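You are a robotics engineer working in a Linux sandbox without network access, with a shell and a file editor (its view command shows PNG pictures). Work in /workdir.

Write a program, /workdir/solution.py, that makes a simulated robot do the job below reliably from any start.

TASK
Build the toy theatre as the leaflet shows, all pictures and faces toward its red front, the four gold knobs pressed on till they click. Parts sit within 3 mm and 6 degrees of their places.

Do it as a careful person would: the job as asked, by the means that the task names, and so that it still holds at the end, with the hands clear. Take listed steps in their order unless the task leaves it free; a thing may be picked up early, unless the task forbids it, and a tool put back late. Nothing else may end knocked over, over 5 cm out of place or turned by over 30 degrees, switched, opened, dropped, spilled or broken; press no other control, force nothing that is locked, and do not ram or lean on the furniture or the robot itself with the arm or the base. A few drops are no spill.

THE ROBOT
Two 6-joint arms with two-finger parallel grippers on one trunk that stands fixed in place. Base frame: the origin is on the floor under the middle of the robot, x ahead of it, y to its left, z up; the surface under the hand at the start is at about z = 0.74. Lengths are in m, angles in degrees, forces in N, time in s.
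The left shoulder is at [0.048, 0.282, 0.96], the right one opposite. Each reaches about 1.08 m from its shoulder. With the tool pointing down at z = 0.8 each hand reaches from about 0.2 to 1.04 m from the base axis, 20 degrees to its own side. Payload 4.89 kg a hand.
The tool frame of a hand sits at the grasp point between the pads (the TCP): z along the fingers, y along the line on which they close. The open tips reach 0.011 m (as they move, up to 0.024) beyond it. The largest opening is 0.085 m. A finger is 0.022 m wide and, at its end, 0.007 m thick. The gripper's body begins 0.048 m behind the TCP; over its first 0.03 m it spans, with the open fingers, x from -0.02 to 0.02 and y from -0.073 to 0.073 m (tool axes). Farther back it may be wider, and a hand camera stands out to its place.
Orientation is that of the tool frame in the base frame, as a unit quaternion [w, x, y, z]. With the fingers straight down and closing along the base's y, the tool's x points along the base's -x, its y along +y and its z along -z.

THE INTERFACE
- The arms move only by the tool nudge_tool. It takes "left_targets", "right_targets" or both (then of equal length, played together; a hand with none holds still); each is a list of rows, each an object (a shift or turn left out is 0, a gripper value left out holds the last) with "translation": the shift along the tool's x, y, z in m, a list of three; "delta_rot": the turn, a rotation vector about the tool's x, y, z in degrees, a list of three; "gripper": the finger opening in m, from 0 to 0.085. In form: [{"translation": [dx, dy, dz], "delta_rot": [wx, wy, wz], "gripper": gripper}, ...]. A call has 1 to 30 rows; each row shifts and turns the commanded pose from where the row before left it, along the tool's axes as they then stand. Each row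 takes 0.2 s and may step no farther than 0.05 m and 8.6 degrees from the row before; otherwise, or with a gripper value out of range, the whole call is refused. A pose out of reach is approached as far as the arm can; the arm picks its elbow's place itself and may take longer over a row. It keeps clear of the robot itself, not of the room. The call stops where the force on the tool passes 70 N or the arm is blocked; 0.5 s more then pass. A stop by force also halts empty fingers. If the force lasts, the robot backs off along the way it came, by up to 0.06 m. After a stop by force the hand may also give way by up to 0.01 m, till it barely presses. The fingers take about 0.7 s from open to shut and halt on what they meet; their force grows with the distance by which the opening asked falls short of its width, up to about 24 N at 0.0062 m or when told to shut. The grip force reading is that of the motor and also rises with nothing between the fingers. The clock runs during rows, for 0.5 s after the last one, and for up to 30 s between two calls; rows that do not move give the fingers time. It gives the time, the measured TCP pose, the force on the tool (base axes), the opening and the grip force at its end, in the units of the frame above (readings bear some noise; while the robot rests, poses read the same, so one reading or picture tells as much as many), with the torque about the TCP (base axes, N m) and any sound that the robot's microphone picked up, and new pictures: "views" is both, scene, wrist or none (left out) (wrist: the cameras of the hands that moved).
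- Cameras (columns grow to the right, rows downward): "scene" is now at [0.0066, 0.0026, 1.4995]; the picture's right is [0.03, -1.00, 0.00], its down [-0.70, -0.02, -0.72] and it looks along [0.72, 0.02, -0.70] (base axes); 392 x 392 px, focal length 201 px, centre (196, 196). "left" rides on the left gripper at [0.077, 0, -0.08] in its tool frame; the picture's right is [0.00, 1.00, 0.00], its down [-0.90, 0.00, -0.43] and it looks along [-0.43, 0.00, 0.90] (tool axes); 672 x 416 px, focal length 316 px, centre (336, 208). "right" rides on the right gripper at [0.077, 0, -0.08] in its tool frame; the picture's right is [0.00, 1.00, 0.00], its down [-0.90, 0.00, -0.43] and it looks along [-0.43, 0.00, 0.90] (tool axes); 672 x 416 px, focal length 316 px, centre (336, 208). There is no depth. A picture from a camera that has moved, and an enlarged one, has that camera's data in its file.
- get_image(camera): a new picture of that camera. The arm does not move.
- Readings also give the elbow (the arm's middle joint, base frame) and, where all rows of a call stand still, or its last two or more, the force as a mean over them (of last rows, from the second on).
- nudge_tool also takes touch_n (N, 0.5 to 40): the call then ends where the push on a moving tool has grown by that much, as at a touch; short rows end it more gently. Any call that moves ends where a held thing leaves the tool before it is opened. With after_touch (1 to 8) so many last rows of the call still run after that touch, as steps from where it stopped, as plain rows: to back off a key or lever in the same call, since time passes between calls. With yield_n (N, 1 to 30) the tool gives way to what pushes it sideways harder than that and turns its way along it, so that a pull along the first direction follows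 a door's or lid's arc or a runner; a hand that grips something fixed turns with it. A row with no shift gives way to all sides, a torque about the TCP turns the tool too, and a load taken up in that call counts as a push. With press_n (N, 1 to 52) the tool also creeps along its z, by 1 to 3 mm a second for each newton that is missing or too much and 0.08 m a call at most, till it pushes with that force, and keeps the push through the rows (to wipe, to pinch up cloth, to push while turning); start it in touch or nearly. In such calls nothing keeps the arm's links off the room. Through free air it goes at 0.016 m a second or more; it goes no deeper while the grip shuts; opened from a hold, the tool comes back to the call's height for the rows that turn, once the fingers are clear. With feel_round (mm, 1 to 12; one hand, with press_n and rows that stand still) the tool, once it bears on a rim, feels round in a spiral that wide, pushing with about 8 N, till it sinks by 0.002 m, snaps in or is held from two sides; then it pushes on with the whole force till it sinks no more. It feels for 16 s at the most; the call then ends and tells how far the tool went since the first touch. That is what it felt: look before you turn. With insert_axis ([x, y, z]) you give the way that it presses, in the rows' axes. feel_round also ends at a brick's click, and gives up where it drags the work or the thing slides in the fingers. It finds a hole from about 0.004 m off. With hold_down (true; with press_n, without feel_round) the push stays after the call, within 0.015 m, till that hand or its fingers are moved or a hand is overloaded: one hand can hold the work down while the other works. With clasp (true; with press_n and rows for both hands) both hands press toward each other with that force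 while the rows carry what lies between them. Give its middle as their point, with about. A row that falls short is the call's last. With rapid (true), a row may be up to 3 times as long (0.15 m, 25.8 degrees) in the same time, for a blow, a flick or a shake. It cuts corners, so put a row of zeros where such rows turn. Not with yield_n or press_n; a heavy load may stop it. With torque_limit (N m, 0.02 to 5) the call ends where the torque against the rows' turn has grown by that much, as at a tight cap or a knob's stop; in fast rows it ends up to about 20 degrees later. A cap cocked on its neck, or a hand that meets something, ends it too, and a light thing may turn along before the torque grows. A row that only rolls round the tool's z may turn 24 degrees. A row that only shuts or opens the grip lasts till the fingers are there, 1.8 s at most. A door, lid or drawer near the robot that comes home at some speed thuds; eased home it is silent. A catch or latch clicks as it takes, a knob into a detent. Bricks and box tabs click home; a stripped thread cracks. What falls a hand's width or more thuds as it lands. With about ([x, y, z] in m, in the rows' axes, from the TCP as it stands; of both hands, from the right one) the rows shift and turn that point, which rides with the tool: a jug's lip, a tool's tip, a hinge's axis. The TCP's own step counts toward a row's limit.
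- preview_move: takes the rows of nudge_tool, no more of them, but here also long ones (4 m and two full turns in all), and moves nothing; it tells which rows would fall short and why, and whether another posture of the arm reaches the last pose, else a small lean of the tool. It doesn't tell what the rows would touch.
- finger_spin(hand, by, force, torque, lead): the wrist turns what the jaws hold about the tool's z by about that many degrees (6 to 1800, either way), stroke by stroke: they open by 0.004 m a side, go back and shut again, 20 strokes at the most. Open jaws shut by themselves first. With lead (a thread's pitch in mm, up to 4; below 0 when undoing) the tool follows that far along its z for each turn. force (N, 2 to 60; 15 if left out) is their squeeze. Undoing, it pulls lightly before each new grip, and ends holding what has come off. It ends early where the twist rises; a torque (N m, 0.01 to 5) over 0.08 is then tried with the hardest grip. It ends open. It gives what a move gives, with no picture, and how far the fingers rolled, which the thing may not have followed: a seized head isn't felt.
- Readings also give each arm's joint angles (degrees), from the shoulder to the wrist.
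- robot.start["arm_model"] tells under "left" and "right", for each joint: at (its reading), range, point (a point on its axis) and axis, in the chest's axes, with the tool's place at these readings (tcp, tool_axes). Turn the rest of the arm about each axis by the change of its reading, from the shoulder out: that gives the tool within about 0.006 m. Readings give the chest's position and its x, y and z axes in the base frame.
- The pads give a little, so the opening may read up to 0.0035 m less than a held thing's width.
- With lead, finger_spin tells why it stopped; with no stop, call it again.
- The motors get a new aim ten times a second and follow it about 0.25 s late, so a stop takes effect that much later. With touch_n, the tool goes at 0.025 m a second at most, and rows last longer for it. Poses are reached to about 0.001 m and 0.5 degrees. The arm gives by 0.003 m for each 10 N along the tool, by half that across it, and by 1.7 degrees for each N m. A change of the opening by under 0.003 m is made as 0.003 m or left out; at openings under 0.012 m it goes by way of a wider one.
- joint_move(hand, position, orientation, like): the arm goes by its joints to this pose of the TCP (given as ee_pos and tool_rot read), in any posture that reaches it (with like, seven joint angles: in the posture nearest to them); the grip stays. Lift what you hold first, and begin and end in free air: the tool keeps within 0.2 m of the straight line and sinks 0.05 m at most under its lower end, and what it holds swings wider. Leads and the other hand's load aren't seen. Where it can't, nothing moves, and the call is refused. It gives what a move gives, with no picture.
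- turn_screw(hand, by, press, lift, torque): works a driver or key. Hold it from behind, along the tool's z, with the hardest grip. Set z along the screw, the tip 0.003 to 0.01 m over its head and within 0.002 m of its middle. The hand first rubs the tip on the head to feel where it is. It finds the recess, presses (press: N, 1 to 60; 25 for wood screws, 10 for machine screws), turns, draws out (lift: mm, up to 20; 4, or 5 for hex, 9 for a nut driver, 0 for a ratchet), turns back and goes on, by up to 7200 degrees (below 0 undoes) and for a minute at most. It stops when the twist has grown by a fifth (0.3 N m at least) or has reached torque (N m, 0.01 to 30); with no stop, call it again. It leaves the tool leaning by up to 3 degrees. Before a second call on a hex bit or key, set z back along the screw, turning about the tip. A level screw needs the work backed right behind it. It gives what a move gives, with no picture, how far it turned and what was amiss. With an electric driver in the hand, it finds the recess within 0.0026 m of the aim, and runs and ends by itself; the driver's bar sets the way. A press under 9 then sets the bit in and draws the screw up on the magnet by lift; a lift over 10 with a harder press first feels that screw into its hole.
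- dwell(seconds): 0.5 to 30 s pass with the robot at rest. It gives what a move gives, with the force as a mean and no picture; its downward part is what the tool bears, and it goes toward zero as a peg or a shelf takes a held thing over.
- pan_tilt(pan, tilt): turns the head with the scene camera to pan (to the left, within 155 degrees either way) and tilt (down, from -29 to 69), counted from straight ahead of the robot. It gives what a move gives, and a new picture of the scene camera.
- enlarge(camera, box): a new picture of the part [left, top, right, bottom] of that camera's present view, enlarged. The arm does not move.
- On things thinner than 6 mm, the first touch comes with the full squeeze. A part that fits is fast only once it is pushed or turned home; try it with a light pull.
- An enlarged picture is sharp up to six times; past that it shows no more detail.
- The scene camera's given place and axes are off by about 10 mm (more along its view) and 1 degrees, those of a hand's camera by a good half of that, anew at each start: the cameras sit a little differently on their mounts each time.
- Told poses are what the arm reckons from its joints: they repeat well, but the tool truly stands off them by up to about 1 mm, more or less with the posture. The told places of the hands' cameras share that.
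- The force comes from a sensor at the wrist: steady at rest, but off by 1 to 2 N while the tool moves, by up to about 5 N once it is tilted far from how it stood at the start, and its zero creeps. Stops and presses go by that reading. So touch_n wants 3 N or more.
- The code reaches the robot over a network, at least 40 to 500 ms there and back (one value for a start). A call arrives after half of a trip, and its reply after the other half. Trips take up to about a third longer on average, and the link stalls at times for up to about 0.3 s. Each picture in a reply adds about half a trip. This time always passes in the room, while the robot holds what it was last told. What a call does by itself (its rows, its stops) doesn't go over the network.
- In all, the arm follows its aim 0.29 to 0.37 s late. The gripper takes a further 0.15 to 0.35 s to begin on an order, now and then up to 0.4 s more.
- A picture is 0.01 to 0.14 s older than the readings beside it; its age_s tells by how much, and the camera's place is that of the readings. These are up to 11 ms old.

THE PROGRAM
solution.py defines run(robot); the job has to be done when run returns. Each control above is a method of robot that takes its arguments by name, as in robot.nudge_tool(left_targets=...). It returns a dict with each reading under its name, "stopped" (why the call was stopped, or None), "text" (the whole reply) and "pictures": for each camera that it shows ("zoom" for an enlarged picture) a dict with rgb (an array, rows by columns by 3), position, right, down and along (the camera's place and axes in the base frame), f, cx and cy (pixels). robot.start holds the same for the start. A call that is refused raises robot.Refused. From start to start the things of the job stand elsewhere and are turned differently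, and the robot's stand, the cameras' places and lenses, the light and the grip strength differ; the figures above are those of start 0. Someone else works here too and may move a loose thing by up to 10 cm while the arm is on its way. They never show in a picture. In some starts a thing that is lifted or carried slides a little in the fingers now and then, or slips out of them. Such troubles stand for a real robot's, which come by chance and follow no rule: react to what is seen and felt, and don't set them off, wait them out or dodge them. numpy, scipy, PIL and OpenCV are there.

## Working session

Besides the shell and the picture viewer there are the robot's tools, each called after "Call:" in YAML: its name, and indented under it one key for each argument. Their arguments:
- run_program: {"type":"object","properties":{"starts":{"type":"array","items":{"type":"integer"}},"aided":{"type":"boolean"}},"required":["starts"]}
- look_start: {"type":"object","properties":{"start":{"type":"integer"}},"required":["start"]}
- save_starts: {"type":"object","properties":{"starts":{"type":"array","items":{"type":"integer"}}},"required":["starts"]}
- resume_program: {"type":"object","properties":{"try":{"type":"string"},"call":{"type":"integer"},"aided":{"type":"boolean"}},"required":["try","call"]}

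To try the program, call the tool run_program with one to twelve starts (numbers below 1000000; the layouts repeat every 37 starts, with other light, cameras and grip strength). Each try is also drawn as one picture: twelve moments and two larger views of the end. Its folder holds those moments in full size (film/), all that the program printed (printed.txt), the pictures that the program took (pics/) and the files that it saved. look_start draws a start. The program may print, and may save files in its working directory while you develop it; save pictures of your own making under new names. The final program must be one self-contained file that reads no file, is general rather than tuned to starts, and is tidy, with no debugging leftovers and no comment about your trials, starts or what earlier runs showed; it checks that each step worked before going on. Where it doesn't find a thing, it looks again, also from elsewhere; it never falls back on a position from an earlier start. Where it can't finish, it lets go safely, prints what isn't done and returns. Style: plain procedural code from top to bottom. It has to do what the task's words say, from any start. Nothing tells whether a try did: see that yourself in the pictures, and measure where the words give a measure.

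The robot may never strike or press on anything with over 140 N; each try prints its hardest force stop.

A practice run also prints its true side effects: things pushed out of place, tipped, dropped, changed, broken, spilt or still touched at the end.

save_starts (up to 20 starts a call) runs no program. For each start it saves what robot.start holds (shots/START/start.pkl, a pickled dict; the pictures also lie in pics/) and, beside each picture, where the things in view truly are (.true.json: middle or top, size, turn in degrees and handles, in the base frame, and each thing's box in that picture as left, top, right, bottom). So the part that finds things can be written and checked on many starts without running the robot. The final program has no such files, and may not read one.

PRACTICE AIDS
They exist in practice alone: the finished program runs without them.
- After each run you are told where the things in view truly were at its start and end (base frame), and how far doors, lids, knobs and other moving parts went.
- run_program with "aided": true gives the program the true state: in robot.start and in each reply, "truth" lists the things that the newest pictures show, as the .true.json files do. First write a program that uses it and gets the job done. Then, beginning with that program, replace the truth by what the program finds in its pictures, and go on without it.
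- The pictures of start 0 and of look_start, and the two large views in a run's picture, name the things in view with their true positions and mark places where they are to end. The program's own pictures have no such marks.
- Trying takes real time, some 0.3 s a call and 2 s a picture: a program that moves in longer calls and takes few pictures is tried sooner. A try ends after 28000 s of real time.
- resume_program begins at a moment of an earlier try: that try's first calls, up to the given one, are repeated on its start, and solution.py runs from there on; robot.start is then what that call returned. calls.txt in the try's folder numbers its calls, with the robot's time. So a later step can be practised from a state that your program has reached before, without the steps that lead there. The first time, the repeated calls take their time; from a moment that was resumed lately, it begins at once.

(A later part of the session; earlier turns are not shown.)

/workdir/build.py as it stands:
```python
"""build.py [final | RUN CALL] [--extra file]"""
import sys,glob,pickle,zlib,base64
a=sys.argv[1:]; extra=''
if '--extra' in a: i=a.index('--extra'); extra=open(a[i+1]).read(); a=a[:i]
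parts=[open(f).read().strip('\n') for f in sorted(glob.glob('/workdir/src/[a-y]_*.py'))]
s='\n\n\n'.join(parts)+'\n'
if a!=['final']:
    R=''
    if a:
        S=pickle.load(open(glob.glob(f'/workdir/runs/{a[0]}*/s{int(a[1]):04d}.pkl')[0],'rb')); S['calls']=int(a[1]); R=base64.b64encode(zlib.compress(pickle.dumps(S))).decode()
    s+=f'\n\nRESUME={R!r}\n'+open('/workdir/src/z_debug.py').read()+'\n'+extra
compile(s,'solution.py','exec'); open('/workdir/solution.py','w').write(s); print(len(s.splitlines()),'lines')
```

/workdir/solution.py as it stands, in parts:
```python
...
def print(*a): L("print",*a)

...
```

```bash
cd /workdir; cat src/g_room.py src/h_search.py
```

```text
# ---------------------------------------------------------------- bringing things within reach

RACK_PULL = 0.041
HANDLES = {"left rack": ("hill",), "right rack": ("post 2", "post 3")}


def cloud_of(name, pose=None):
    return carry(pose_of(name) if pose is None else pose, shape_of(name)["cloud"])


def nearest(points, places):
    """How far each place is from the nearest of the points, seen from above and counted up to 0.1 m."""
    return np.minimum(cKDTree(points[:, :2]).query(places[..., :2], distance_upper_bound=0.1)[0], 0.1)


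def swept(name, way):
    return np.concatenate([cloud_of(name) + k * way for k in np.linspace(0, 1, 5)])


def on_the_table(name):
    return name in PARTS and not things[name].get("on")


def free_spots(name, reserved, rest=np.eye(4), count=3):
    """Poses on the table, resting so, with room for the thing and for a hand to take it again, the best first."""
    rest = max((turn(z=a) @ rest for a in range(0, 180, 15)), key=lambda r: -round(np.ptp(cloud_of(name, r)[:, 1]), 3))
    low, high = cloud_of(name, rest).min(0), cloud_of(name, rest).max(0)
    rest, (half, wide, _) = shift(*-(low + high)[:2] / 2, -low[2]) @ rest, (high - low) / 2
    points = np.concatenate([reserved, *[cloud_of(n) for n in things if n != name]])
    places = PLAN[::5, ::5][on_table(PLAN[::5, ::5], 0.025)]
    reach = np.sort([length(places - shoulder(hand)[:2]) for hand in hands], 0)
    worth = np.minimum(nearest(points, places) / 0.04, nearest(points[points[:, 2] > TABLE + 0.07], places) / 0.085)
    worth = np.minimum(worth, 1) - 0.3 * length(places - pose_of(name)[:2, 3]) + 0.2 * (reach[1] < 0.88)
    worth -= 10 * np.maximum(reach[0] - 0.86, 0) + 3 * np.maximum(0.58 - reach[0], 0) * (tilt(rest) > 1)
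    turns = [turn(z=angle) for angle in range(0, 360, 360 if kind_of(name) in ROUND and tilt(rest) < 1 else 10)]
    foot = places[:, None, None] + np.linspace(-half, half, 13)[:, None, None] * np.array(turns)[:, :2, 0]
    room = (nearest(points, foot) * on_table(foot, wide + 0.007)).min(1) - wide
    top_away = (turns @ rest)[:, 0, 2]
    worth = np.where(room > 0.011, worth[:, None] + 8 * np.minimum(room, 0.03) - 0.15 * top_away, -9)
    spots = []
    while len(spots) < count and worth.max() > 0.3:
        place, angle = np.unravel_index(worth.argmax(), worth.shape)
        spots.append(shift(*places[place], TABLE) @ turns[angle] @ rest)
        worth[length(places - places[place]) < 0.05] = -9
    return spots


def turned(name, pose):
    """The standing poses that take up the same room as this one."""
    return [pose @ turn(z=spin) for spin in (ALL_ROUND if kind_of(name) in ROUND else BY_FACES)]


def put_down(hand, goal):
    """Sets down what the hand holds, and looks how it came to rest."""
    name, tool = hands[hand]["load"], goal @ inverse(hands[hand]["hold"])
    travel(hand, shift(z=0.035) @ tool)
    if not touch_down(hand, pose_of(name)[2, 3] - goal[2, 3] + 0.007):
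        raise RuntimeError(f"the {name} was not felt on the table")
    relocate(name, shift(z=goal[2, 3] - pose_of(name)[2, 3]) @ pose_of(name))
    let_go(hand)
    if kind_of(name) in STANDS and tilt(goal) < 1 and tilt(hands[hand]["plan"]["start"]) < 1:
        relocate(name, upright(pose_of(name)))
        look_at(hand, name)
    else:
        lose(name)
        look_for(name, [])


def set_aside(name, spots):
    """Takes a standing thing to the first of the spots that a hand can serve; tells whether there was one."""
    return any(move(plan_carry(name, turned(name, place))) for place in spots)


def drag(base, handle, way):
    """Slides the stage by its middle peg, or a rack by a part that stands in it."""
    plan = plan_carry(handle, [shift(*way) @ pick_pose(handle, GRIPS[kind_of(handle)][0]["width"])], riders(base))
    take_hold(plan)
    hand, before = plan["hand"], hands[plan["hand"]]["tool"]
    stopped = slide(hand, way, 0.003, touch_n=14)
    relocate(base, shift(*(hands[hand]["tool"] - before)[:2, 3]) @ pose_of(base))
    let_go(hand)
    look_at(hand, base, 5)
    if stopped:
        raise RuntimeError(f"the {base} does not slide")


def best_reach(kind, poses, sides, most, rise_by=0.05):
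    """The most reach to spare that one grasp with so much lean leaves at a part's seat and, with less margin, its source."""
    return max(min(spare_reach(hand, pose @ inverse(poses[0]) @ tool, rise_by) + 0.007 * k for k, pose in enumerate(poses))
               for grasp in grasps(kind, lambda width: poses[0], most) if grasp["cost"] < 0.5
               for tool in grasp["tools"][::3 if kind in ROUND else 1] for hand in sides)


def reach_at_stage(way, most):
    """The least reach to spare at the seats, with the stage shifted that way and the tool leaning so far at most."""
    spares = []
    for kind, pose in ((s["kind"], shift(*way) @ pose_of("stage") @ s["pose"]) for s in SEATS.values()):
        if kind in PEGS:
            spares.append(best_reach(kind, [pose], hands, 0, 0.09))
        elif kind in ("post", "knob", "gable", "back bar"):
            spares.append(best_reach(kind, [pose], ["right"] if kind == "post" else hands, most))
        else:
            sources = [pick_pose(name, 4) for name in things if kind_of(name) == kind]
            spares += [best_reach(kind, [pose, source], hands, most) for source in sources]
    return min(spares)


def way_is_free(base, way):
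    fixed = np.concatenate([cloud_of(n) for n in things if n != base and not things[n].get("on") and not on_the_table(n)])
    foot = carry(pose_of(base), shape_of(base)["corners"]) + way
    low = fixed[fixed[:, 2] < TABLE + 0.03]
    return (on_table(foot[:, :2], 0.006).all()
            and nearest(low, swept(base, way)).min() > min(0.008, nearest(low, cloud_of(base)).min()) - 0.001)


def rack_comfort(rack, way):
    """How well the rack's parts, and dolls far behind it, can be taken with the rack shifted that way."""
    here, near = pose_of(rack)[:2, 3], shoulder(rack.split()[0])[:2]
    dolls = [name for name in PEGS if name in things and pose_of(name)[0, 3] > here[0]
             and length(pose_of(name)[:2, 3] - near) > 0.95 and length(pose_of(name)[:2, 3] - here) < 0.3]

    def comfort(rack):
        reach = min(best_reach(kind_of(name), [pick_pose(name, GRIPS[kind_of(name)][0]["width"])], hands, 12)
                    for name in riders(rack)[1:])
        return (min(reach / 0.012, 1) + 0.1 * min(reach / 0.04, 1)
                + sum(min(plan_carry(name, [pose_of(name)])["worth"], 0.2) for name in dolls))

    return imagine(rack, shift(*way) @ pose_of(rack), comfort)


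def plan_drags():
    """Which of the racks and the stage have to come nearer, by which handle and how far; they are shifted in thought."""
    drags = []
    for rack in [rack for rack in IN_RACK if not things[rack].get("dragged")]:
        lines = {handle: (pose_of(handle) - pose_of(rack))[:3, 3] * [1, 1, 0] for handle in HANDLES[rack]}
        options = [(rack, handle, carry(turn(z=angle), line / length(line) * RACK_PULL))
                   for handle, line in lines.items() for angle in (0, 12, -12, 24, -24)]
        options = [(rack, None, np.zeros(3)), *[option for option in options if way_is_free(rack, option[2])]]
        best = max(options, key=lambda option: rack_comfort(rack, option[2]) + 0.2 * (option[1] is None))
        if best[1]:
            drags.append((*best, swept(rack, best[2])))
            relocate(rack, shift(*best[2]) @ pose_of(rack))
    for _ in range(2):
        if reach_at_stage(np.zeros(3), 24) < 0.012:
            ways = [np.array([-x, y, 0]) for x in np.arange(0, 0.2, 0.015) for y in np.arange(-0.08, 0.081, 0.02)]
            way = min((way for way in ways if way_is_free("stage", way)), default=np.zeros(3),
                      key=lambda way: 0.1 * length(way) - min(reach_at_stage(way, 12), 0.015))
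            if length(way) > 0.005:
                drags.append(("stage", "stage", way, swept("stage", way)))
                relocate("stage", shift(*way) @ pose_of("stage"))
    return drags


def theatre_site():
    return np.concatenate([cloud_of("stage") + [0, 0, up] for up in (0, 0.15)])


def make_room():
    """Pulls what is too far away nearer, after clearing away the loose parts that would be in the way."""
    if holder():
        put_back(holder())
    for name in [name for name in things if things[name].get("fallen")]:
        move(plan_standing(name, loose_takes(name)))
    kept = {name: dict(state) for name, state in things.items()}
    drags = plan_drags()
    lanes = np.concatenate([theatre_site(), *[lane for *_, lane in drags]])
    loose = [name for name in things if on_the_table(name) and not things[name].get("fallen")]
    in_the_way = [name for name in loose if drags and nearest(lanes, cloud_of(name)).min() < 0.008]
    for label, place in SEATS.items():
        name = next((n for n in things if kind_of(n) == place["kind"] and not things[n].get("seat")), None)
        if name in loose and name not in [*PEGS, *in_the_way] and plan_carry(name, [pose_of(name)])["worth"] < 0.2:
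            in_the_way.append(name)
        if name:
            things[name].update(pose=pose_of("stage") @ place["pose"], on="stage", seat=label)
    things.update(kept)
    for name in sorted(in_the_way, key=lambda n: -shape_of(n)["radius"]):
        if not set_aside(name, free_spots(name, lanes)) and nearest(lanes, cloud_of(name)).min() < 0.002:
            raise RuntimeError(f"no place to set the {name} aside")
    for base, handle, way, _ in drags:
        things[base]["dragged"] = True
        drag(base, handle, way)
# ---------------------------------------------------------------- finding a part that fell, however it lies

VOXEL = 0.004
BEARINGS = np.array([(turn(z=a) @ turn(y=-up))[:3, 0] for up, angles in
                     ((0, np.arange(8) * 22.5), (45, np.arange(8) * 45), (90, [0])) for a in angles])
BASES = ("stage", *IN_RACK)
LEVELS = TABLE + np.array([0, RACK_TOP, STAGE_TOP]) / 1000


def novelty(view, colours):
    """Per pixel, at half size: unforeseen edges by their bearing in space, colour that speaks for or against
    the part, how much each of the two counts, and the distance of what is known to be there."""
    pixels = np.stack(np.meshgrid(*[np.arange(0.0, n, 2) for n in view["image"].shape[1::-1]]), -1)
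    eye, rays, size = view["camera"][:3, 3], rays_through(view, pixels.reshape(-1, 2)), pixels.shape[:2]
    depth, colour, normal, owner = cast(eye, rays, bodies_but(view, None))
    plain = np.isin(owner, [k for k, name in enumerate(things) if name in BASES]) & (colour == WOOD)
    plain = (plain | (owner < 0) & on_table(eye[:2] + rays[:, :2] * depth[:, None])).reshape(size)
    faces = (owner * 10 + colour + normal @ [1.1, 1.7, 2.3]).reshape(size).astype(np.float32)
    plain &= cv2.morphologyEx(faces, cv2.MORPH_GRADIENT, np.ones((3, 3))) < 0.01
    plain = cv2.erode(plain.astype(np.uint8), np.ones((2, 2)))
    labels, edges = develop(view)["labels"][::2, ::2], cv2.dilate(view["edges"].astype(np.float32), np.ones((3, 3)))
    across = np.cross(rays[:, None], BEARINGS @ link["table"][:3, :3].T) @ view["camera"][:3, :3]
    direction = (np.arctan2(across[..., 1], across[..., 0]) * DIRECTIONS / np.pi).round().astype(int) % DIRECTIONS
    edges = np.take_along_axis(edges[::2, ::2], direction.reshape(*size, -1), 2)
    speaks = np.where(np.isin(labels, colours), plain * (labels != colour.reshape(size)), -1.0)
    known = np.where(owner < len(things), depth, 0).reshape(size)
    layers = np.dstack([edges * plain[..., None], speaks * (labels != DARK), plain, labels != DARK])
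    return layers.astype(np.float16), known


def evidence(name, views):
    """For each cell of the space over the table: how well all pictures agree on edges and on the part's colours."""
    colours = [c for piece in shape_of(name)["solids"] for c in piece["colours"] if c != DARK]
    frame, pictures = link["table"] @ shift(-1.24, -0.04, -0.006), [(view, *novelty(view, colours)) for view in views]
    field = np.zeros((len(BEARINGS) + 1, 320, 195, 44), np.int8)
    for first in range(0, field.shape[1], 8):
        slab = field[:, first:first + 8]
        cells = carry(frame, (np.indices(slab.shape[1:]).reshape(3, -1).T + (first, 0, 0)) * VOXEL)
        sums = np.zeros((len(cells), len(BEARINGS) + 3), np.float32)
        for view, layers, known in pictures:
            pixels = project(view, cells)
            shown = np.flatnonzero(in_frame(view, pixels))
            shown = shown[length(cells[shown] - view["camera"][:3, 3]) < lookup(known, pixels[shown] / 2)]
            sums[shown] += lookup(layers, pixels[shown] / 2)
        edges, speaks, plain, looks = np.split(sums.T, [-3, -2, -1])
        shares = np.concatenate([edges / (plain + 1), np.where(looks > 0, speaks / (looks + 1), -1)])
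        slab[:] = 100 * shares.reshape(slab.shape)
    return field, frame


def wire_of(form):
    """Points along a shape's outer edges, with their directions and the normals of the faces beside them."""
    pieces = [piece for piece in form["solids"] if np.ptp(piece["corners"], axis=0).min() > 0.001]
    rows = []
    for piece in pieces:
        for a, b, f, g in piece["edges"]:
            start, way = piece["corners"][a], piece["corners"][b] - piece["corners"][a]
            for share in np.arange(chance.uniform(0, 0.002), length(way), 0.002) / length(way):
                if all((p["planes"] @ [*start + share * way, 1]).max() > 0.0002 for p in pieces if p is not piece):
                    rows.append([start + share * way, way / length(way), *piece["planes"][[f, g], :3]])
    return chance.permutation(np.array(rows))


def hunches(name, views, count):
    """Poses in all orientations at which the part fits the evidence best."""
    form, (field, frame) = shape_of(name), evidence(name, views)
    core = form["solids"][0]["middle"]
    wire, body = wire_of(form), chance.permutation(form["cloud"])[:20] * 0.9 - core * 0.9
    wide = np.stack([ndimage.maximum_filter(layer, 3) for layer in field])
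    stir = ndimage.gaussian_filter(np.maximum(field[:-1].max(0) - 30, 0).astype(np.float32), form["radius"] / VOXEL / 3)
    ranked = np.append(np.flatnonzero(field[-1] > -35), 0)
    promise = field[-1].flat[ranked] / 100 + stir.flat[ranked] / (stir.max() + 1e-6)
    ranked = ranked[np.argsort(-promise * chance.uniform(0.6, 1, len(promise)))]
    tries = [(rotation, ranked[:5000]) for rotation in
             Rotation.random(600 if kind_of(name) in ROUND else 2500, random_state=chance).as_matrix()]
    for rest, level in itertools.product((np.eye(4), turn(x=90)), LEVELS):
        floor = round((level - frame[2, 3] - carry(rest, form["corners"] - core)[:, 2].min()) / VOXEL)
        places = np.append(ranked[ranked % field.shape[3] == floor][:8000], ranked[0])
        tries += [((turn(z=angle) @ rest)[:3, :3], places) for angle in range(0, 360, 6)]
    found = []
    for rotation, places in tries:
        rim = wire[np.not_equal(*(wire[:, 2:] @ rotation[2] > 0.1).T)][:40]
        points = np.concatenate([rim[:, 0] - core, body]) @ rotation.T / VOXEL
        layer = np.append(np.abs(rim[:, 1] @ rotation.T @ BEARINGS.T).argmax(1), [len(BEARINGS)] * len(body))
        steps = np.column_stack([layer, points.round()]).astype(int) @ wide.strides
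        sums = wide.take(steps[:, None] + places, mode="clip").sum(0, dtype=np.int32)
        size = np.linalg.det(np.cov(points[:, :2].T) + 0.15 * np.cov(points[:, 2]) * np.eye(2)) ** 0.25
        found.append(((sums.max() / len(layer) - 30) * size, size, rotation, points, layer, places[sums.argmax()]))
    poses = []
    for _, size, rotation, points, layer, place in sorted(found, key=lambda f: -f[0])[:300]:
        best = shift(*np.unravel_index(place, field.shape[1:]))
        for spread in (1, 0.6, 0.35, 0.2):
            twists = chance.normal(size=(150, 6)) * np.repeat([1200, 9], 3) * spread * (np.arange(150) > 0)[:, None]
            near = best @ twisted(twists)
            cells = (points @ near[:, :3, :3].transpose(0, 2, 1) + near[:, None, :3, 3]).round().astype(int)
            scores = field.take(layer * field.strides[0] + cells @ field.strides[1:], mode="clip").mean(1)
            best = near[scores.argmax()]
        best[:3] = np.column_stack([best[:3, :3] @ rotation, best[:3, 3] * VOXEL])
        poses.append(((scores.max() - 20) * size, frame @ best @ shift(*-core)))
    chosen = []
    for _, pose in sorted(poses, key=lambda p: -p[0]):
        crowd = [kept for kept in chosen if length(carry(pose, core) - carry(kept, core)) < 0.04]
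        if len(chosen) < count and len(crowd) < 5 and all(apart(name, pose, kept) > 0.006 for kept in crowd):
            chosen.append(pose)
    return chosen


def apart(name, pose, rival):
    """How far, on average, the part's surface at one pose is from that at another."""
    return cKDTree(cloud_of(name, rival)).query(cloud_of(name, pose)[::7])[0].mean()


def flips(name):
    """Turns about the part's middle that leave its outline much the same."""
    core = shift(*shape_of(name)["solids"][0]["middle"])
    turns = [turn(x=x) @ turn(z=z) for x in (0, 180) for z in ((0,) if kind_of(name) in ROUND else (0, 180))]
    return [core @ rotation @ inverse(core) for rotation in turns]


def sockets(name):
    """The places that are free for a part, in its rack or in the theatre: what it is on there, its seat, its pose."""
    kind = kind_of(name)
    places = [(rack, None, pose_of(rack) @ mm(*slot, 6)) for rack in IN_RACK if rack in things
              for part, slot in IN_RACK[rack].items() if kind_of(part) == kind]
    places += [("stage", label, seat_pose(label)) for label, place in SEATS.items()
               if place["kind"] == kind and all(supports(label))]
    return [place for place in places
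            if all(n == name or length((pose_of(n) - place[2])[:3, 3]) > 0.005 for n in things)]


def socket_at(name, pose, most_up):
    return next((place for place in sockets(name) if tilt(pose) < 9 and length((pose - place[2])[:2, 3]) < 0.004
                 and -0.003 < (pose - place[2])[2, 3] < most_up), None)


def standing_out(name, views, pose):
    """How much better the pictures fit the part at this pose than a little beside it; about 1.2 if it is there."""
    sheets = [template(view, name, pose, 150) for view in views]
    beside = [shift(*0.007 * way / length(way)) @ pose for way in chance.normal(size=(40, 3))]
    scores = likeness(sheets, np.array([pose, *beside]))
    shown = sum(sheet["size"] for sheet in sheets) / (8000 * shape_of(name)["radius"])
    sunk = 0 if socket_at(name, pose, 0.02) else max(overlap(name, pose), TABLE - cloud_of(name, pose)[:, 2].min())
    taken = any(apart(name, pose, pose_of(n)) < 0.004 for n in things if n != name and kind_of(n) == kind_of(name))
    return (2 * scores[0] - scores[1:].mean()) * min(1, shown) ** 0.5 - 30 * max(0, sunk - 0.002) - taken


def freedoms(name):
    """Shifts by 1 mm, and the turns about a part's middle that move its ends as far."""
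    arms = shape_of(name)["corners"] - shape_of(name)["middle"]
    turns = [0.06 / length(np.cross(arms, axis)).max() for axis in np.eye(3)]
    return np.array([1, 1, 1, *turns[:2], turns[2] * (kind_of(name) not in ROUND)])


def fit_freely(name, views, pose, sizes=(3, 1.2)):
    """The likeliest pose near this one, in all six freedoms, and its worth."""
    views = best_views(name, views, pose, 6)
    for size in sizes:
        pose = seek(name, views, pose, freedoms(name) * size, shift(*shape_of(name)["middle"]))[0]
    return pose, standing_out(name, views, pose)


def search(name, views, guesses):
    """Where the pictures show the part, and how well."""
    fits = [fit_freely(name, views, pose) for pose in [*guesses, *hunches(name, views, 12)]]
    fits += [fit_freely(name, views, pose, (1, 0.5)) for *_, pose in sockets(name)]
    if name in SEARCHES:
        fits += [fit_freely(name, views, pose, (1.2,)) for pose, _ in spot(name, views, **SEARCHES[name])[:2]]
    for count, turns in ((4, flips(name)), (3, [np.eye(4)] * 2)):
        fits = sorted(fits, key=lambda fit: -fit[1])[:count]
        fits += [fit_freely(name, views, pose @ flip) for pose, _ in fits for flip in turns]
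    return max(fits, key=lambda fit: fit[1])


def close_views(points, weights, size):
    """Three pictures for each hand, from close by and from different sides, of as many of the points as can be seen."""
    views = []
    for hand in hands:
        around, options = obstacles(hand), []
        for aim in chance.choice(points, 150, p=weights / weights.sum()):
            tool = drawn_in(hand, view_from(aim, 0.34, chance.uniform(-180, 180), chance.uniform(0, 45)))
            if reaches(hand, tool) and abs(posture(hand, tool)[1]) < 200 and clearance(hand, tool, 0.04, around) > 0.025:
                options.append((tool, aim, shows(framing(hand, tool, aim, size), points)))
        for _ in range(3):
            options.sort(key=lambda option: -(weights @ option[2]) * min(
                [0.25, *[length((view["camera"] - option[0] @ hands[hand]["mount"])[:3, 3]) for view in views]]))
            aim = next((aim for tool, aim, _ in options[:8] if go(hand, tool)), None)
            if aim is not None:
                views.append(photo(hand, aim, size))
                weights = weights * (1 - 0.6 * shows(views[-1], points))
        park(hand)
    return views


def hiding_places(name, views):
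    """Places over the table, weighted by how near a part like this was lost and by how little the pictures show them."""
    lasts = [state["pose"][:2, 3] for n, state in lost.items() if kind_of(n) == kind_of(name)] or [middle_of("stage")[:2]]
    places = PLAN[on_table(PLAN)]
    near = sum(np.exp(-length(places - last) / 0.08) for last in lasts)
    points = np.column_stack([chance.choice(places, 500, p=near / near.sum()), TABLE + chance.choice((0.01, 0.033), 500)])
    above_all = cast(np.array([0.7, 0, 9.0]), (points - (0.7, 0, 9)) / length(points - (0.7, 0, 9))[:, None],
                     [(shape_of(n), pose_of(n)) for n in (*BASES, "leaflet") if n in things])[0]
    points = points[above_all > length(points - (0.7, 0, 9))]
    return points, np.prod([1 - 0.6 * shows(view, points) for view in views] + [np.ones(len(points))], 0)


def at_rest(name, views, pose):
    """The pose, squared up and set on what is just under it, if the pictures bear that out."""
    middle, views = carry(pose, shape_of(name)["middle"]), best_views(name, views, pose, 6)
    axes = UP[None] if kind_of(name) in ROUND else np.eye(3)
    axis = pose[:3, :3] @ axes[np.abs(axes @ pose[2, :3]).argmax()]
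    square = shift(*middle) @ turn(*np.degrees(np.cross(axis * np.sign(axis[2]), UP))) @ shift(*-middle) @ pose
    for option in (square, pose):
        drops = cloud_of(name, option)[:, 2].min() - LEVELS
        option = shift(z=-drops[np.abs(drops).argmin()]) @ option
        if length(cloud_of(name, option) - cloud_of(name, pose)).max() < 0.006:
            option = seek(name, views, option, (1, 1, 0, 0, 0, 0.5), inverse(option) @ shift(*middle))[0]
            if standing_out(name, views, option) > standing_out(name, views, pose) - 0.13:
                return option
    return pose


def enter(name, views, pose):
    """Enters a part that was found: in its rack, in its seat, standing, or fallen."""
    things[name] = {"pose": pose}
    adjust(views, [name], [unknown(freedoms(name) * 1.5, [name], pivot=shift(*shape_of(name)["middle"])),
                           *[unknown((0.5, 0.5, 0.5, 0.1, 0.1, 0.1), views=[view]) for view in views]], (4, 3))
    if name in EITHER_WAY and pose[2, 2] < 0:
        things[name]["pose"] = pose_of(name) @ flips(name)[2]
    base, label, _ = socket_at(name, pose_of(name), 0.003) or (None, None, None)
    if label:
        measure(name, label, best_views(name, views, pose, 3), [IN_SEAT])
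    if base and (not label or sits_right(name, label)):
        stayed = name in lost and lost[name]["seat"] == label and lost[name].get("done")
        return things[name].update(on=base, seat=label, done=stayed or name not in PEGS and kind_of(name) != "knob")
    pose = at_rest(name, views, pose_of(name))
    fallen = kind_of(name) not in STANDS or tilt(pose) > 1
    if fallen and kind_of(name) in ROUND:
        pose = pose @ turn(z=math.degrees(math.atan2(pose[2, 1], pose[2, 0])))
    things[name] = {"pose": pose, "fallen": fallen}


def lose(name):
    lost[name] = things.pop(name)
    lost[name].setdefault("seat", None)


def look_for(name, views):
    """Looks for a part in the pictures, then from close by where it seems to be or may be hidden, and enters it."""
    aims, poses = [], [lost[name]["pose"]] if name in lost else []
    for least in (1.0, 1.0, 1.0, 0.9, 0.8, 0.8, 0.75):
        pose, worth = search(name, views, poses) if views else (poses[0], 1.0)
        poses, middle = [pose], carry(pose, shape_of(name)["middle"])
        checked = any(length(aim - middle) < 0.04 for aim in aims)
        if checked and worth > least:
            return enter(name, best_views(name, views, pose, 6), pose)
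        if not checked and worth > least - 0.2:
            aims.append(middle)
            points = (chance.choice(cloud_of(name, pose), 80) + middle) / 2 + 0.002 * UP
            views = views[-18:] + close_views(points, np.ones(80), 0.16 + 2 * shape_of(name)["radius"])
        else:
            views = views[-18:] + close_views(*hiding_places(name, views), 1.0)
    return None
```

```bash
cd /workdir; cat src/i_rescue.py; cat dev/lg.py dev/lr.py dev/ln.py; cat dev/sim.py
```

```text
# ---------------------------------------------------------------- taking up a part that fell

FACES, EDGES, HEIGHT = np.eye(4), turn(z=90), turn(x=90)
STAND_OFF = 0.12


def pinches(width, across, xs, zs):
    return [(width, mm(x, 0, z) @ across) for x in xs for z in zs]


PINCHES = {
    **{name: pinches(24, FACES, [0], (9, 14)) + pinches(20.5, FACES, [0], [41]) for name in PEGS},
    "knob": pinches(18, FACES, [0], (8, 12)),
    "post": pinches(14, FACES, [0], (20, 45, 75, 105, 128)),
    "toadstool": pinches(4, FACES, [0], (8, 26, 42)) + pinches(18, EDGES, [0], (3, 8, 20)) + pinches(38, EDGES, [0], [38]),
    "hill": pinches(4, FACES, (-78, -40, 0, 40, 78), [28]) + pinches(4, FACES, (-45, 0, 45), (12, 40))
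    + pinches(50.5, HEIGHT, (-48, 48), [25]) + pinches(53.5, HEIGHT, (-25, 0, 25), [27]),
    "fir": pinches(4, FACES, [0], (12, 38, 65, 88)) + pinches(26, EDGES, [0], (7, 12)) + pinches(56, EDGES, [0], [27])
    + pinches(43, EDGES, [0], [56]),
    "apple tree": pinches(4, FACES, [0], (12, 35, 92)) + pinches(4, FACES, (-15, 15), [73])
    + pinches(26, EDGES, [0], (12, 26)) + pinches(56, EDGES, [0], [73]),
    "curtain": pinches(4, FACES, (-7, 7), (15, 50, 85, 117)) + pinches(40, EDGES, [0], (30, 55, 85, 115)),
    "backdrop": pinches(4, FACES, (-89, -82, 82, 89), (28, 70, 110)) + pinches(4, FACES, (-40, 0, 40), (6, 13, 110, 118)),
    "back bar": pinches(22, FACES, (-95, -50, 0, 50, 95), [5]) + pinches(10, HEIGHT, (-95, -50, 50, 95), [5]),
    "gable": pinches(22, FACES, (-103, 103), [5]) + pinches(10, HEIGHT, (-103, 103), [5])
    + pinches(4, FACES, (-40, 0, 40), [34]),
}


def pinch_tools(width, wide, pinch):
    """Tool poses at a pinch, the closing line along it or so many degrees more level, the tips clear of the tops below."""
    slope = math.degrees(math.asin(np.clip(pinch[2, 1], -1, 1)))
    frame = shift(*pinch[:3, 3]) @ turn(z=math.degrees(math.atan2(-pinch[0, 1], pinch[1, 1])))
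    for off, spin, lean in itertools.product({round(min(a, abs(slope))) for a in (0, 15, 30, 40)}, BY_FACES, LEANS):
        tool = frame @ turn(x=slope - off * np.sign(slope)) @ turn(z=spin) @ turn(y=lean) @ DOWN
        tool = tool @ shift(z=0.007 + width / 2000 * math.sin(math.radians(off)) - fingertip(width / 1000))
        low = min(lowest(tool, width / 1000), lowest(tool, wide))
        for lift in set(np.maximum(LEVELS + 0.001 - low, 0)) if tool[2, 2] < -0.45 else ():
            yield above(tool, lift), off * np.sign(slope), frame


def loose_takes(name):
    """The ways in which a hand can take a fallen part, the best first."""
    form, pose, takes = shape_of(name), pose_of(name), []
    around = {hand: obstacles(hand, [name], True) for hand in hands}
    for width, pinch in PINCHES[kind_of(name)]:
        pinch = pose @ pinch
        wide = max(width + 12, 20 if abs(pinch[2, 1]) > 0.9 else 26) / 1000
        for tool, off, frame in pinch_tools(width, wide, pinch):
            contacts = carry(inverse(tool) @ pinch, np.outer((-1, 1), (0, width / 2000, 0)))
            bite = min(fingertip(width / 1000) - contacts[:, 2].max(), 0.009 - np.abs(contacts[:, 0]).max())
            aligned = frame @ turn(x=-off * (width < 12)) @ inverse(frame) @ pose
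            if (bite < 0.0003 or gap(gripper(width / 1000), tool, cloud_of(name, aligned)) < -0.002
                    or min(gap(gripper(wide), above(tool, up), cloud_of(name)) for up in (0, 0.015, 0.03)) < 0.002):
                continue
            cost = (abs(off) / 70 + 0.3 * (tilt(tool @ DOWN) / 45) ** 2 + 0.25 * max(0, 1 - bite / 0.005)
                    + 1.5 * length(pinch[:3, 3] - middle_of(name)))
            for hand in hands:
                worth = ease(hand, tool, wide, rise_over(name, tool), around[hand])
                if worth > -0.5 and min(ease(hand, tool, width / 1000, up, around[hand]) for up in (0.02, 0.045)) > -0.5:
                    takes.append({"worth": worth - cost - 0.0003 * abs(posture(hand, tool)[1]) - tried(hand, tool),
                                  "hand": hand, "name": name, "reach": inverse(pose) @ tool, "hold": inverse(tool) @ aligned,
                                  "width": width, "wide": wide, "firm": bite > 0.004 and abs(off) < 8,
                                  "shallow": np.abs(lowest(tool, width / 1000) - LEVELS).min() < 0.0012 and bite < 0.004})
    return sorted(takes, key=lambda take: -take["worth"])


def best_move(takes, goals):
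    """The take that serves one of the goal poses best; without one, it names no hand."""
    best = {"worth": -1.5}
    around = {hand: obstacles(hand, [take["name"] for take in takes], True) for hand in hands}
    for take, goal in itertools.product(takes, goals):
        hand, tool = take["hand"], goal @ inverse(take["hold"])
        cost = 0.3 * (tilt(tool @ DOWN) / 45) ** 2
        if tool[2, 2] < -0.53 and take["worth"] - cost > best["worth"]:
            sunk = max(TABLE + 0.001 - lowest(tool, take["width"] / 1000), 0)
            end = ease(hand, shift(z=min(sunk, 0.007)) @ tool, openings(take["width"])[1], 0.05, around[hand]) - 100 * sunk
            worth = take["worth"] - cost - 0.6 * (1 - end) - 0.0003 * abs(posture(hand, tool)[1])
            if end > -0.5 and worth > best["worth"]:
                best = {**take, "worth": worth, "goal": goal}
    return best


def seat_holds(hand, label):
    """The holds with which that hand can seat a part, with their worth."""
    kind, around, holds = SEATS[label]["kind"], obstacles(hand, free_parts(label), True), []
    for grasp in grasps(kind, lambda width: seat_pose(label), 36):
        ends = [ease(hand, tool, openings(grasp["width"])[1], 0.05, around) for tool in grasp["tools"]]
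        for tool, end in zip(grasp["tools"], [max(ends)] * len(ends) if kind in ROUND + EITHER_WAY else ends):
            if end > -0.5:
                holds.append({"worth": end - grasp["cost"], "hold": inverse(tool) @ grasp["pose"], "hand": hand,
                              "width": grasp["width"], "wide": openings(grasp["width"])[0] - 0.008, "firm": True})
    return holds


def finger_cloud(take):
    """Points on the giving hand, as it holds the part and as it lets go, in the part's axes."""
    forms = [gripper(take["width"] / 1000), gripper(openings(take["width"])[1])]
    for form in forms:
        if "cloud" not in form:
            form["cloud"] = shape(form["solids"], 0.005)["cloud"]
    return carry(inverse(take["hold"]), np.concatenate([form["cloud"] for form in forms]))


def room_beside(giving, hold):
    return min(gap(gripper(hold["wide"]), inverse(hold["hold"]) @ shift(z=-back), giving) for back in (0, 0.025, 0.05))


def meetings(take, hold):
    """Poses for the part, high over the table, at which both hands reach it at ease, the best first."""
    poses = twisted(np.hstack([chance.uniform((420, -150, 1000), (720, 150, 1080), (6000, 3)),
                               Rotation.random(6000, random_state=chance).as_rotvec(degrees=True)]))
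    tools = [poses @ inverse(plan["hold"]) for plan in (take, hold)]
    around = {"points": obstacles(take["hand"], [take["name"]])["points"], "arm": np.array([(0, 0, 0, 0.0)])}
    found = []
    for k in np.flatnonzero(np.maximum(tools[0][:, 2, 2], tools[1][:, 2, 2]) < -0.25):
        stands = [(plan["hand"], tool[k] @ shift(z=-back)) for back in (0, STAND_OFF)
                  for plan, tool in zip((take, hold), tools)]
        spares, rolls, balls = zip(*[posture(*stand) for stand in stands])
        if min(spares) > 0.02 and max(np.abs(rolls)) < 200:
            room = (length(balls[0][:9, None, :3] - balls[1][:9, :3]) - balls[0][:9, 3:] - balls[1][:9, 3]).min()
            leans = sum((tilt(tool @ DOWN) / 90) ** 2 for _, tool in stands[:2])
            found.append((min(room / 0.25, 1) + min(min(spares) / 0.1, 1) - leans - max(np.abs(rolls)) / 400, k, stands))
    return [poses[k] for _, k, stands in sorted(found, key=lambda f: -f[0])[:6]
            if all(clearance(*stand, 0.04, around) > 0.025 for stand in stands)]


def handovers(take, holds):
    """Holds for the other hand that keep clear of the giving one, each with a pose to meet at."""
    giving = finger_cloud(take)
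    rooms = [(room, hold) for hold in holds if (room := room_beside(giving, hold)) > 0.005]
    for _, hold in sorted(rooms, key=lambda r: -min(r[0] / 0.025, 1) - r[1]["worth"])[:4]:
        yield from ((hold, pose) for pose in meetings(take, hold)[:2])


def measure_in_hand(giver):
    """Finds out by both cameras how the part sits in the giving hand."""
    name, views = hands[giver]["load"], [photo(hand) for hand in hands]
    pivot = inverse(hands[giver]["hold"]) @ shift(z=fingertip(hands[giver]["opening"]) - 0.004)
    fits = [seek(name, views, pose_of(name), np.array([1, 0.5, 1, 2, 2, 1]) * size, pivot) for size in (1, 3, 6)]
    things[name]["pose"], score = max(fits, key=lambda fit: standing_out(name, views, fit[0]))
    adjust(views, [name], [unknown((2, 2, 2, 3, 3, 3), [name], pivot=pivot),
                           unknown((0.8, 0.8, 0.8, 0.15, 0.15, 0.15), views=[v for v in views if v["hand"] == giver])], (4, 3))
    if seen(name, views) < 0.45:
        raise RuntimeError(f"the {name} is not seen in the hand")
    hands[giver]["hold"] = inverse(hands[giver]["tool"]) @ pose_of(name)


def hand_over(giver, label):
    """Passes the part to the other hand, which takes it as its seat needs."""
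    taker, name = other(giver), hands[giver]["load"]
    holds = seat_holds(taker, label)

    def taking(back=0.0):
        return pose_of(name) @ inverse(hold["hold"]) @ shift(z=-back)

    for hold, meeting in handovers({**hands[giver]["plan"], "hold": hands[giver]["hold"]}, holds):
        park(taker)
        fingers(taker, hold["wide"])
        if (go(giver, meeting @ inverse(hands[giver]["hold"]), 60) and go(taker, taking(STAND_OFF), 60)
                and joints_allow(taker, [taking()])):
            break
    else:
        raise RuntimeError(f"the hands find no way to pass the {name}")
    for back in (0.045, 0.0):
        measure_in_hand(giver)
        if room_beside(finger_cloud({**hands[giver]["plan"], "hold": hands[giver]["hold"]}), hold) < 0.003:
            raise RuntimeError(f"the {name} has slid too far to be passed")
        settle(taker, taking(back + 0.04 * (back == 0)))
    if glide(taker, taking(), step=0.004, touch_n=5):
        glide(taker, hands[taker]["tool"] @ shift(z=-0.05), step=0.01)
        raise RuntimeError(f"the {taker} hand met something on its way to the {name}")
    fingers(taker, 0)
    if not gripping(taker, hold["width"]):
        fingers(taker, hold["wide"])
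        glide(taker, taking(STAND_OFF), step=0.01)
        raise RuntimeError(f"the fingers missed the {name}")
    hands[giver]["load"] = None
    hands[taker].update(load=name, plan={**hands[giver]["plan"], **hold}, hold=inverse(hands[taker]["tool"]) @ pose_of(name))
    centre_load(taker)
    fingers(giver, openings(hands[giver]["plan"]["width"])[1])
    glide(giver, hands[giver]["tool"] @ shift(z=-STAND_OFF), step=0.01)
    park(giver)


def plan_standing(name, takes):
    spots = free_spots(name, theatre_site(), count=5) if kind_of(name) in STANDS and takes else []
    return best_move(takes, [pose for spot in spots for pose in turned(name, spot)])


def lying_spots(name, rest):
    """Free poses on the table for a part that rests so, each also end for end."""
    spots = free_spots(name, theatre_site(), shift(*-rest[:3, 3]) @ rest, 8)
    middles = [shift(*carry(place, shape_of(name)["middle"])) for place in spots]
    return spots + [middle @ turn(z=180) @ inverse(middle) @ place for middle, place in zip(middles, spots)]


def flat_ways(name):
    kind = kind_of(name)
    return [turn(y=side * 90) if kind in ROUND else turn(x=side * (78 if kind == "gable" else 90)) for side in (1, -1)]


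def move(plan):
    """Carries out a plan to put a part elsewhere, if there is one; tells whether there was."""
    if "hand" in plan:
        pick_up(plan)
        put_down(plan["hand"], plan["goal"])
    return "hand" in plan


def put_back(hand):
    """Sets down a part that cannot be seated as it is held: in its rack if it has one, else on the table."""
    name, hold = hands[hand]["load"], hands[hand]["hold"]
    takes = [{**hands[hand]["plan"], "hold": hold, "worth": 1}]
    plan = best_move(takes, [pose for _, label, slot in sockets(name) for pose in alike(kind_of(name), slot)
                             if not label and takes[0]["firm"]])
    if "hand" not in plan:
        plan = plan_standing(name, takes)
    for rest in [*flat_ways(name), takes[0]["start"], DOWN @ hold]:
        if "hand" not in plan:
            plan = best_move(takes, lying_spots(name, rest))
    if "hand" not in plan:
        raise RuntimeError(f"no place to put the {name} down")
    put_down(hand, plan["goal"])


def plan_rescue(name, label, takes):
    """How a fallen part gets nearer to its seat: it is taken there at once, stood on the table, or passed on."""
    direct = best_move([take for take in takes if take["firm"]], alike(kind_of(name), seat_pose(label)))
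    if direct["worth"] > 0.2 and name not in PEGS:
        return direct
    standing = {**plan_standing(name, takes), "aside": True}
    if standing["worth"] > 0:
        return standing
    holds = {hand: seat_holds(other(hand), label) if kind_of(name) != "knob" and takes else [] for hand in hands}
    for take in [take for take in takes if holds[take["hand"]]][:40]:
        if next(handovers(take, holds[take["hand"]]), None):
            return {**take, "firm": False}
    return max(direct, standing, key=lambda plan: plan["worth"])


def plan_laying(name, label, takes):
    """A plan to lay the part on a free piece of the table, if possible one from which it can be rescued."""
    plans = []
    for rests in (flat_ways(name), [pose_of(name)]) if takes else ():
        options = [best_move(takes, [spot]) for rest in rests for spot in lying_spots(name, rest)]
        plans += sorted((plan for plan in options if "hand" in plan), key=lambda plan: -plan["worth"])[:6]
    worths = []
    for plan in plans:
        worths.append(imagine(name, plan["goal"], lambda name: plan_rescue(name, label, loose_takes(name)))["worth"])
        if worths[-1] > 0.1:
            break
    return {**plans[np.argmax(worths)], "aside": True} if plans else {}


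def free_ways(name):
    """The ways on which a part can slide, those that lead farthest into the open first."""
    pose, cloud, points = pose_of(name), cloud_of(name), obstacles("left", [name])["points"]
    jam, ways = max(overlap(name, pose), 0) + 0.002, []
    for angle in range(0, 360, 15):
        for steps in range(1, 21):
            way = turn(z=angle)[:3, 0] * 0.005 * steps
            if not on_table((cloud + way)[:, :2], 0.015).all() or overlap(name, shift(*way) @ pose) > jam:
                break
            if steps in (6, 12, 20):
                room = nearest(points[points[:, 2] > cloud[:, 2].max()], cloud + way)
                rolling = length(np.cross(turn(z=angle)[:3, 0], pose[:3, 2])) * (kind_of(name) in ROUND)
                ways.append((room.mean() + 0.5 * room.min() - 0.1 * length(way) - 0.04 * rolling, way))
    return [way for _, way in sorted(ways, key=lambda w: -w[0])]


def plan_raking(name):
    """A hand, the pose at which its shut fingertips rest on the part, and a way to draw the part along."""
    form, eye = shape_of(name), middle_of(name) + 9 * UP
    aims = carry(pose_of(name), 0.7 * chance.choice(form["cloud"], 40) + 0.3 * form["solids"][0]["middle"]) - eye
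    depth, _, normal, owner = cast(eye, aims / length(aims)[:, None], [(form, pose_of(name))])
    tops = (eye + aims * (depth / length(aims))[:, None])[(owner == 0) & (normal[:, 2] > 0.8)][:8]
    around, touches = {hand: obstacles(hand, [name], True) for hand in hands}, []
    for top, hand, spin, lean in itertools.product(tops, hands, range(0, 360, 30), (0, 18, -18, 36, -36)):
        tool = shift(*top) @ turn(z=spin) @ turn(y=lean) @ DOWN @ shift(z=-fingertip(0))
        tool = shift(z=top[2] - lowest(tool, 0)) @ tool
        worth = ease(hand, tool, 0, rise_over(name, tool), around[hand])
        if worth > 0:
            touches.append((worth - 5 * length(top - middle_of(name)) - (lean / 60) ** 2 - tried(hand, tool), hand, tool))
    plans = []
    for way in free_ways(name)[:24]:
        for _, hand, tool in sorted(touches, key=lambda touch: -touch[0])[:30]:
            if all(ease(hand, shift(*way * k) @ tool, 0, 0.03, around[hand]) > 0 for k in np.linspace(1, 0.1, 10)):
                plans.append((hand, tool, way))
                break
    if not plans:
        raise RuntimeError(f"no hand can get at the {name} where it lies")
    return next((plan for plan in plans if imagine(name, shift(*plan[2]) @ pose_of(name), loose_takes)), plans[0])


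def rake(name):
    """Draws a part out of a corner in which no hand can take it."""
    hand, tool, way = plan_raking(name)
    link.update(part=name, tried=[*link["tried"], (hand, tool)])
    park(other(hand))
    fingers(hand, 0)
    travel(hand, above(tool, rise_over(name, tool)))
    come_down(hand, above(tool, 0.008))
    if not touch_down(hand, 0.014):
        raise RuntimeError(f"the {name} was not felt")
    slide(hand, way, 0.004, press_n=5, insert_axis=(-tool[2, :3]).tolist())
    rise(hand, 0.06)
    relocate(name, shift(*way) @ pose_of(name))
    lose(name)
    look_for(name, [])


def take_up(name, label):
    """Takes a fallen part to seat it or to pass it on; if neither will do, it is brought to a better place."""
    takes = loose_takes(name)
    plan = plan_rescue(name, label, takes)
    if "hand" not in plan:
        plan = plan_laying(name, label, takes)
    if "hand" not in plan:
        rake(name)
    elif plan.get("aside"):
        move(plan)
    else:
        pick_up(plan)
"""lg.py RUN [label-regex | -s] : segments with trouble (or a one-line summary per seat with -s)"""
import sys,glob,re
def segs(f):
    out=[]
    for l in open(f).read().splitlines():
        if '] == ' in l or not out: out.append([])
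        out[-1].append(l)
    return out
def short(l):
    l=re.sub(r'^\[(\d+) \d+ \d+\] +',r'\1 ',l); l=re.sub(r'-?0\.0\b','0',l); l=l.replace(', ',' ').replace(': the force on the tool','F').replace(': the force on the too','F').replace('[] ','')
    return re.sub(r'\[([^\]]*)\]',r'\1|',l)
if __name__=='__main__':
  for d in sorted(glob.glob(f'/workdir/runs/{sys.argv[1]}*')):
    S=segs(d+'/log.txt'); print('#',d.split('/')[-1],S[-1][-1][:60])
    if len(sys.argv)<3 or sys.argv[2]=='-s':
        row=[]
        for s in S:
            t='\n'.join(s); n=s[0].split('== ')[-1]; stops=len(re.findall('stop: row',t)); bad=re.findall(r'\[(\d+) [^\n]*!! \S+ ([^\n]*)',t)
            ms=re.findall(r'meas (\S+)',t); thud='thud' in t
            if bad or thud or stops>('knob' in n) or len(ms)>6 or 'Traceback' in t or 'drag' in t or 'put down' in t:
                row.append(f"  {s[0].split()[0][1:]} {n}: {len(ms)} meas, {stops} stops"+(' THUD' if thud else '')+(' drag' if ' drag' in t else '')+(' relay' if 'put down' in t else '')+''.join(f' !!{c} {b[:50]}' for c,b in bad)+(' TRACEBACK' if 'Traceback' in t else ''))
        print('\n'.join(row))
    else:
        for s in S:
            if re.search(sys.argv[2],s[0]): print('\n'.join(map(short,s)))
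"""lr.py RUN [from to]: only the lines that matter for recovery"""
import sys,glob,re
from lg import short
lo,hi=(int(sys.argv[2]),int(sys.argv[3])) if len(sys.argv)>3 else (0,1e9)
for d in sorted(glob.glob(f'/workdir/runs/{sys.argv[1]}*')):
    print('#',d.split('/')[-1]); told={}
    for l in open(d+'/log.txt').read().splitlines():
        m=re.match(r'\[(\d+) ',l)
        if m and not lo<=int(m[1])<=hi or 'print' in l or 'practice' in l: continue
        if re.search(r'!!|DROPPED|enter|not found|hand over|put back|put down|GAVE|loose|shallow|rror',l) or (len(sys.argv)>3 and re.search('==|search|plan|grip|stop|look |short|in hand|meas',l)):
            t=short(l).replace("{'fallen': True}",'fallen').replace("{'fallen': False}",'standing').replace("'","")
            t=re.sub(r'\([a-z ]+ ([-\d. ]+)\|\)',lambda m:'' if max(abs(float(x)) for x in m[1].split())>25 or max(abs(float(x)) for x in m[1].split())<1.6 else 'err '+m[1],t)
            k=t.split(' ',1)[-1]; told[k]=told.get(k,0)+1
            if told[k]<3 or len(sys.argv)>3: print(t[:150])
import glob,re,sys
from lg import segs
import collections
R=collections.defaultdict(list)
for d in sorted(glob.glob(f'/workdir/runs/{sys.argv[1]}*')):
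    for s in segs(d+'/log.txt'):
        n=s[0].split('== ')[-1]
        if n in('hill','toadstool','apple tree','fir','left curtain','right curtain','backdrop'):
            m=[x for l in s for x in re.findall(r'off \[([^\]]*)\] \[([^\]]*)\]',l)]
            if len(m)>1: R[n].append(f"{m[-2][1].split(',')[0]}>{m[-1][1].split(',')[0]}(y{m[-2][0].split(',')[1].strip()} z{m[-2][0].split(',')[2].strip()})")
for n in R: print(n,*R[n])
"""sim.py first last : kinematic dry run of planning and routing on made-up layouts (negative: the recorded ones)"""
exec(open('/workdir/dev/lib.py').read())
import copy,traceback
LAY=pickle.load(open('/workdir/dev/layouts.pkl','rb'))
class Robot:
    class Refused(Exception): pass
N={'calls':0}; LOG=[]
def send(hand,rows,**o):
    st=hands[hand]; N['calls']+=bool(rows)
    if o.get('touch_n')==5: link['heard']='snap'; st['tool']=shift(z=-.008)@st['tool']; return 'touch'
    for r in rows:
        if 'gripper' in r: st['opening']=r['gripper'] or (st['opening'] if st['load'] else st.pop('pending',0))
        else: st['tool']=st['tool']@shift(*r.get('translation',(0,0,0)))@turn(*r.get('delta_rot',(0,0,0)))
    if posture(hand,st['tool'])[0]<-0.004: LOG.append(f'unreachable {hand}')
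    if st['load']: relocate(st['load'],st['tool']@st['hold'])
def joints_allow(h,s): return True
def look_at(*a): pass
def photo(hand,*a): return {}
def measure(*a,**k): return .9
def doubt(*a): return 1+chance.random()
def framing(*a): return {'grippers':[]}
def seek(name,views,pose,*a,**k): return pose,.9
def adjust(*a,**k): pass
def find_stars(): pass
def look_again():
    overview()
    for n in list(GONE): look_for(n,[])
GONE={}
def lose(name): GONE[name]=things.pop(name)
def look_for(name,views): things[name]=GONE.pop(name)
def measure_in_hand(g): LOG.append('handover')
def facing(name,view):
    things[name]['looks']=things[name].get('looks',0)+1
    return heading(pose_of('stage'))+(0 if things[name]['looks']>1 else chance.uniform(-180,180))
def touch_down(hand,depth,force=4,up=UP):
    slide(hand,up*(-depth+.007*(force==4))); return force==4
_th=take_hold
def take_hold(plan):
    if 'hand' in plan:
        hands[plan['hand']]['pending']=plan['width']/1000
        if plan['worth']<0: LOG.append(f"({plan['name']} {plan['worth']:.2f})")
    _th(plan)
def print_(*a): LOG.append('!'+N['label']+': '+str(a[-1]))
def make(seed):
    rng=np.random.default_rng(abs(seed)); U=rng.uniform
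    S=copy.deepcopy(LAY[-seed-1 if seed<0 else 0]); things.clear(); things.update(S['things']); link.update(S['link'],robot=Robot,tried=[],part=None)
    for h in hands: hands[h].update(S['hands'][h],tool=parking(h),load=None,opening=0.)
    if seed<0: return
    while True:
        T=shift(rng.choice([U(.27,.32),U(.48,.65),U(.58,.65)]),rng.choice([-.58,-.58,-.63,-.68]),TABLE)@turn(z=-90); things.clear()
        link.update(table=T,walls=[inverse(T)[a]*-1+[0,0,0,f] for a,f in ((0,.02),(1,.72))]); things['other work']={'pose':T}
        def put(n,x,y,a,gap_=.018,tries=60):
            for _ in range(tries):
                p=T@shift(-U(*x)/100,U(*y)/100)@turn(z=U(*a)+180*(n=='gable')*rng.integers(2)); c=cloud_of(n,p)
                if on_table(c[:,:2],.012).all() and nearest(np.concatenate([cloud_of(m) for m in things]),c).min()>gap_ and min(length(p[:2,3]-shoulder(h)[:2]) for h in hands)<1.045:
                    things[n]={'pose':p}
                    for part,(u,v) in IN_RACK.get(n,{}).items(): things[part]={'pose':p@mm(u,v,6),'on':n}
                    return True
        if (put('leaflet',(55,69),(43,47),(-3,10)) and put('stage',(53,64),(22,28),(0,360)) and put('left rack',(85,93),(24,27),(-17,10)) and put('right rack',(26,36),(23,32),(-22,26))
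            and put('gable',(55,64) if U()<.8 else (35,70),(5,11),(-13,13)) and put('back bar',(18,38),(4,15),(-20,15))
            and all(put(n,(13,65),(4,50),(0,1)) for n in PEGS) and all(put(f'knob {k}',(74,106),(3,20),(0,1)) for k in (1,2,3,4))): return
def job(seed):
    make(seed); LOG.clear(); N['calls']=0; t=time.time(); N['label']='room'; ok='ok'
    try:
        persist(make_room)
        for N['label'] in SEATS:
            if not persist(work_on,N['label']): raise RuntimeError
        for h in hands: park(h)
    except RuntimeError: ok='FAIL'
    except Exception: ok='CRASH '+traceback.format_exc()[-250:].replace(chr(10),'')
    out=[]; [out.append(l) for l in LOG if l not in out]
    sys.stdout.write(f"{seed} {ok} x{link['table'][0,3]:.2f} {N['calls']}c {time.time()-t:.0f}s {' '.join(out)}\n"); sys.stdout.flush()
if __name__=='__main__':
    print=print_
    for seed in (range(int(sys.argv[1]),int(sys.argv[2])) if len(sys.argv)==3 else map(int,sys.argv[2:] or sys.argv[1:])): job(seed)
```

```bash
cd /workdir; awk 'length>120 {print FILENAME":"FNR": "length}' src/[a-y]_*.py | wc -l; awk 'length>120 {print FILENAME":"FNR": "length}' src/[a-y]_*.py | awk '{print $2}' | sort -n | uniq -c | tail -30; python3 build.py final; python3 - <<'E'
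import re,ast
s=open('/workdir/solution.py').read()
t=ast.parse(s)
names=[n.name for n in t.body if isinstance(n,ast.FunctionDef)]
for n in t.body:
    if isinstance(n,ast.Assign):
        for x in ast.walk(n.targets[0]):
            if isinstance(x,ast.Name): names.append(x.id)
for n in names:
    if len(re.findall(r'\b'+n+r'\b',s))<2: print('unused',n)
print(len(names))
E
python3 -m pyflakes solution.py 2>&1 | head; cat dev/sub.py; ls runs | tail -30; df -h /workdir | tail -1
```

```text
46
     11 121
     10 122
      6 123
      2 124
      7 125
      3 126
      2 127
      1 129
      1 131
      1 134
      1 139
      1 159
2615 lines
284
python3.13: No module named pyflakes
def sub(p,*pairs):
    p='/workdir/src/'+p; s=open(p).read()
    for a,b in pairs:
        assert s.count(a)==1,(p,a,s.count(a))
        s=s.replace(a,b)
    open(p,'w').write(s)
024_start42
024_start45
024_start46
024_start47
024_start48
024_start49
024_start50
025_start41
ds_00.jpg
ds_01.jpg
ds_02.jpg
ds_03.jpg
ds_04.jpg
ds_05.jpg
ds_06.jpg
ds_07.jpg
ds_08.jpg
ds_09.jpg
ds_10.jpg
ds_11.jpg
ds_12.jpg
ds_13.jpg
ds_14.jpg
ds_15.jpg
ds_16.jpg
ds_17.jpg
ds_18.jpg
ds_19.jpg
ds_20.jpg
ds_21.jpg
/dev/vda        252G   17G   65G  21% /
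```

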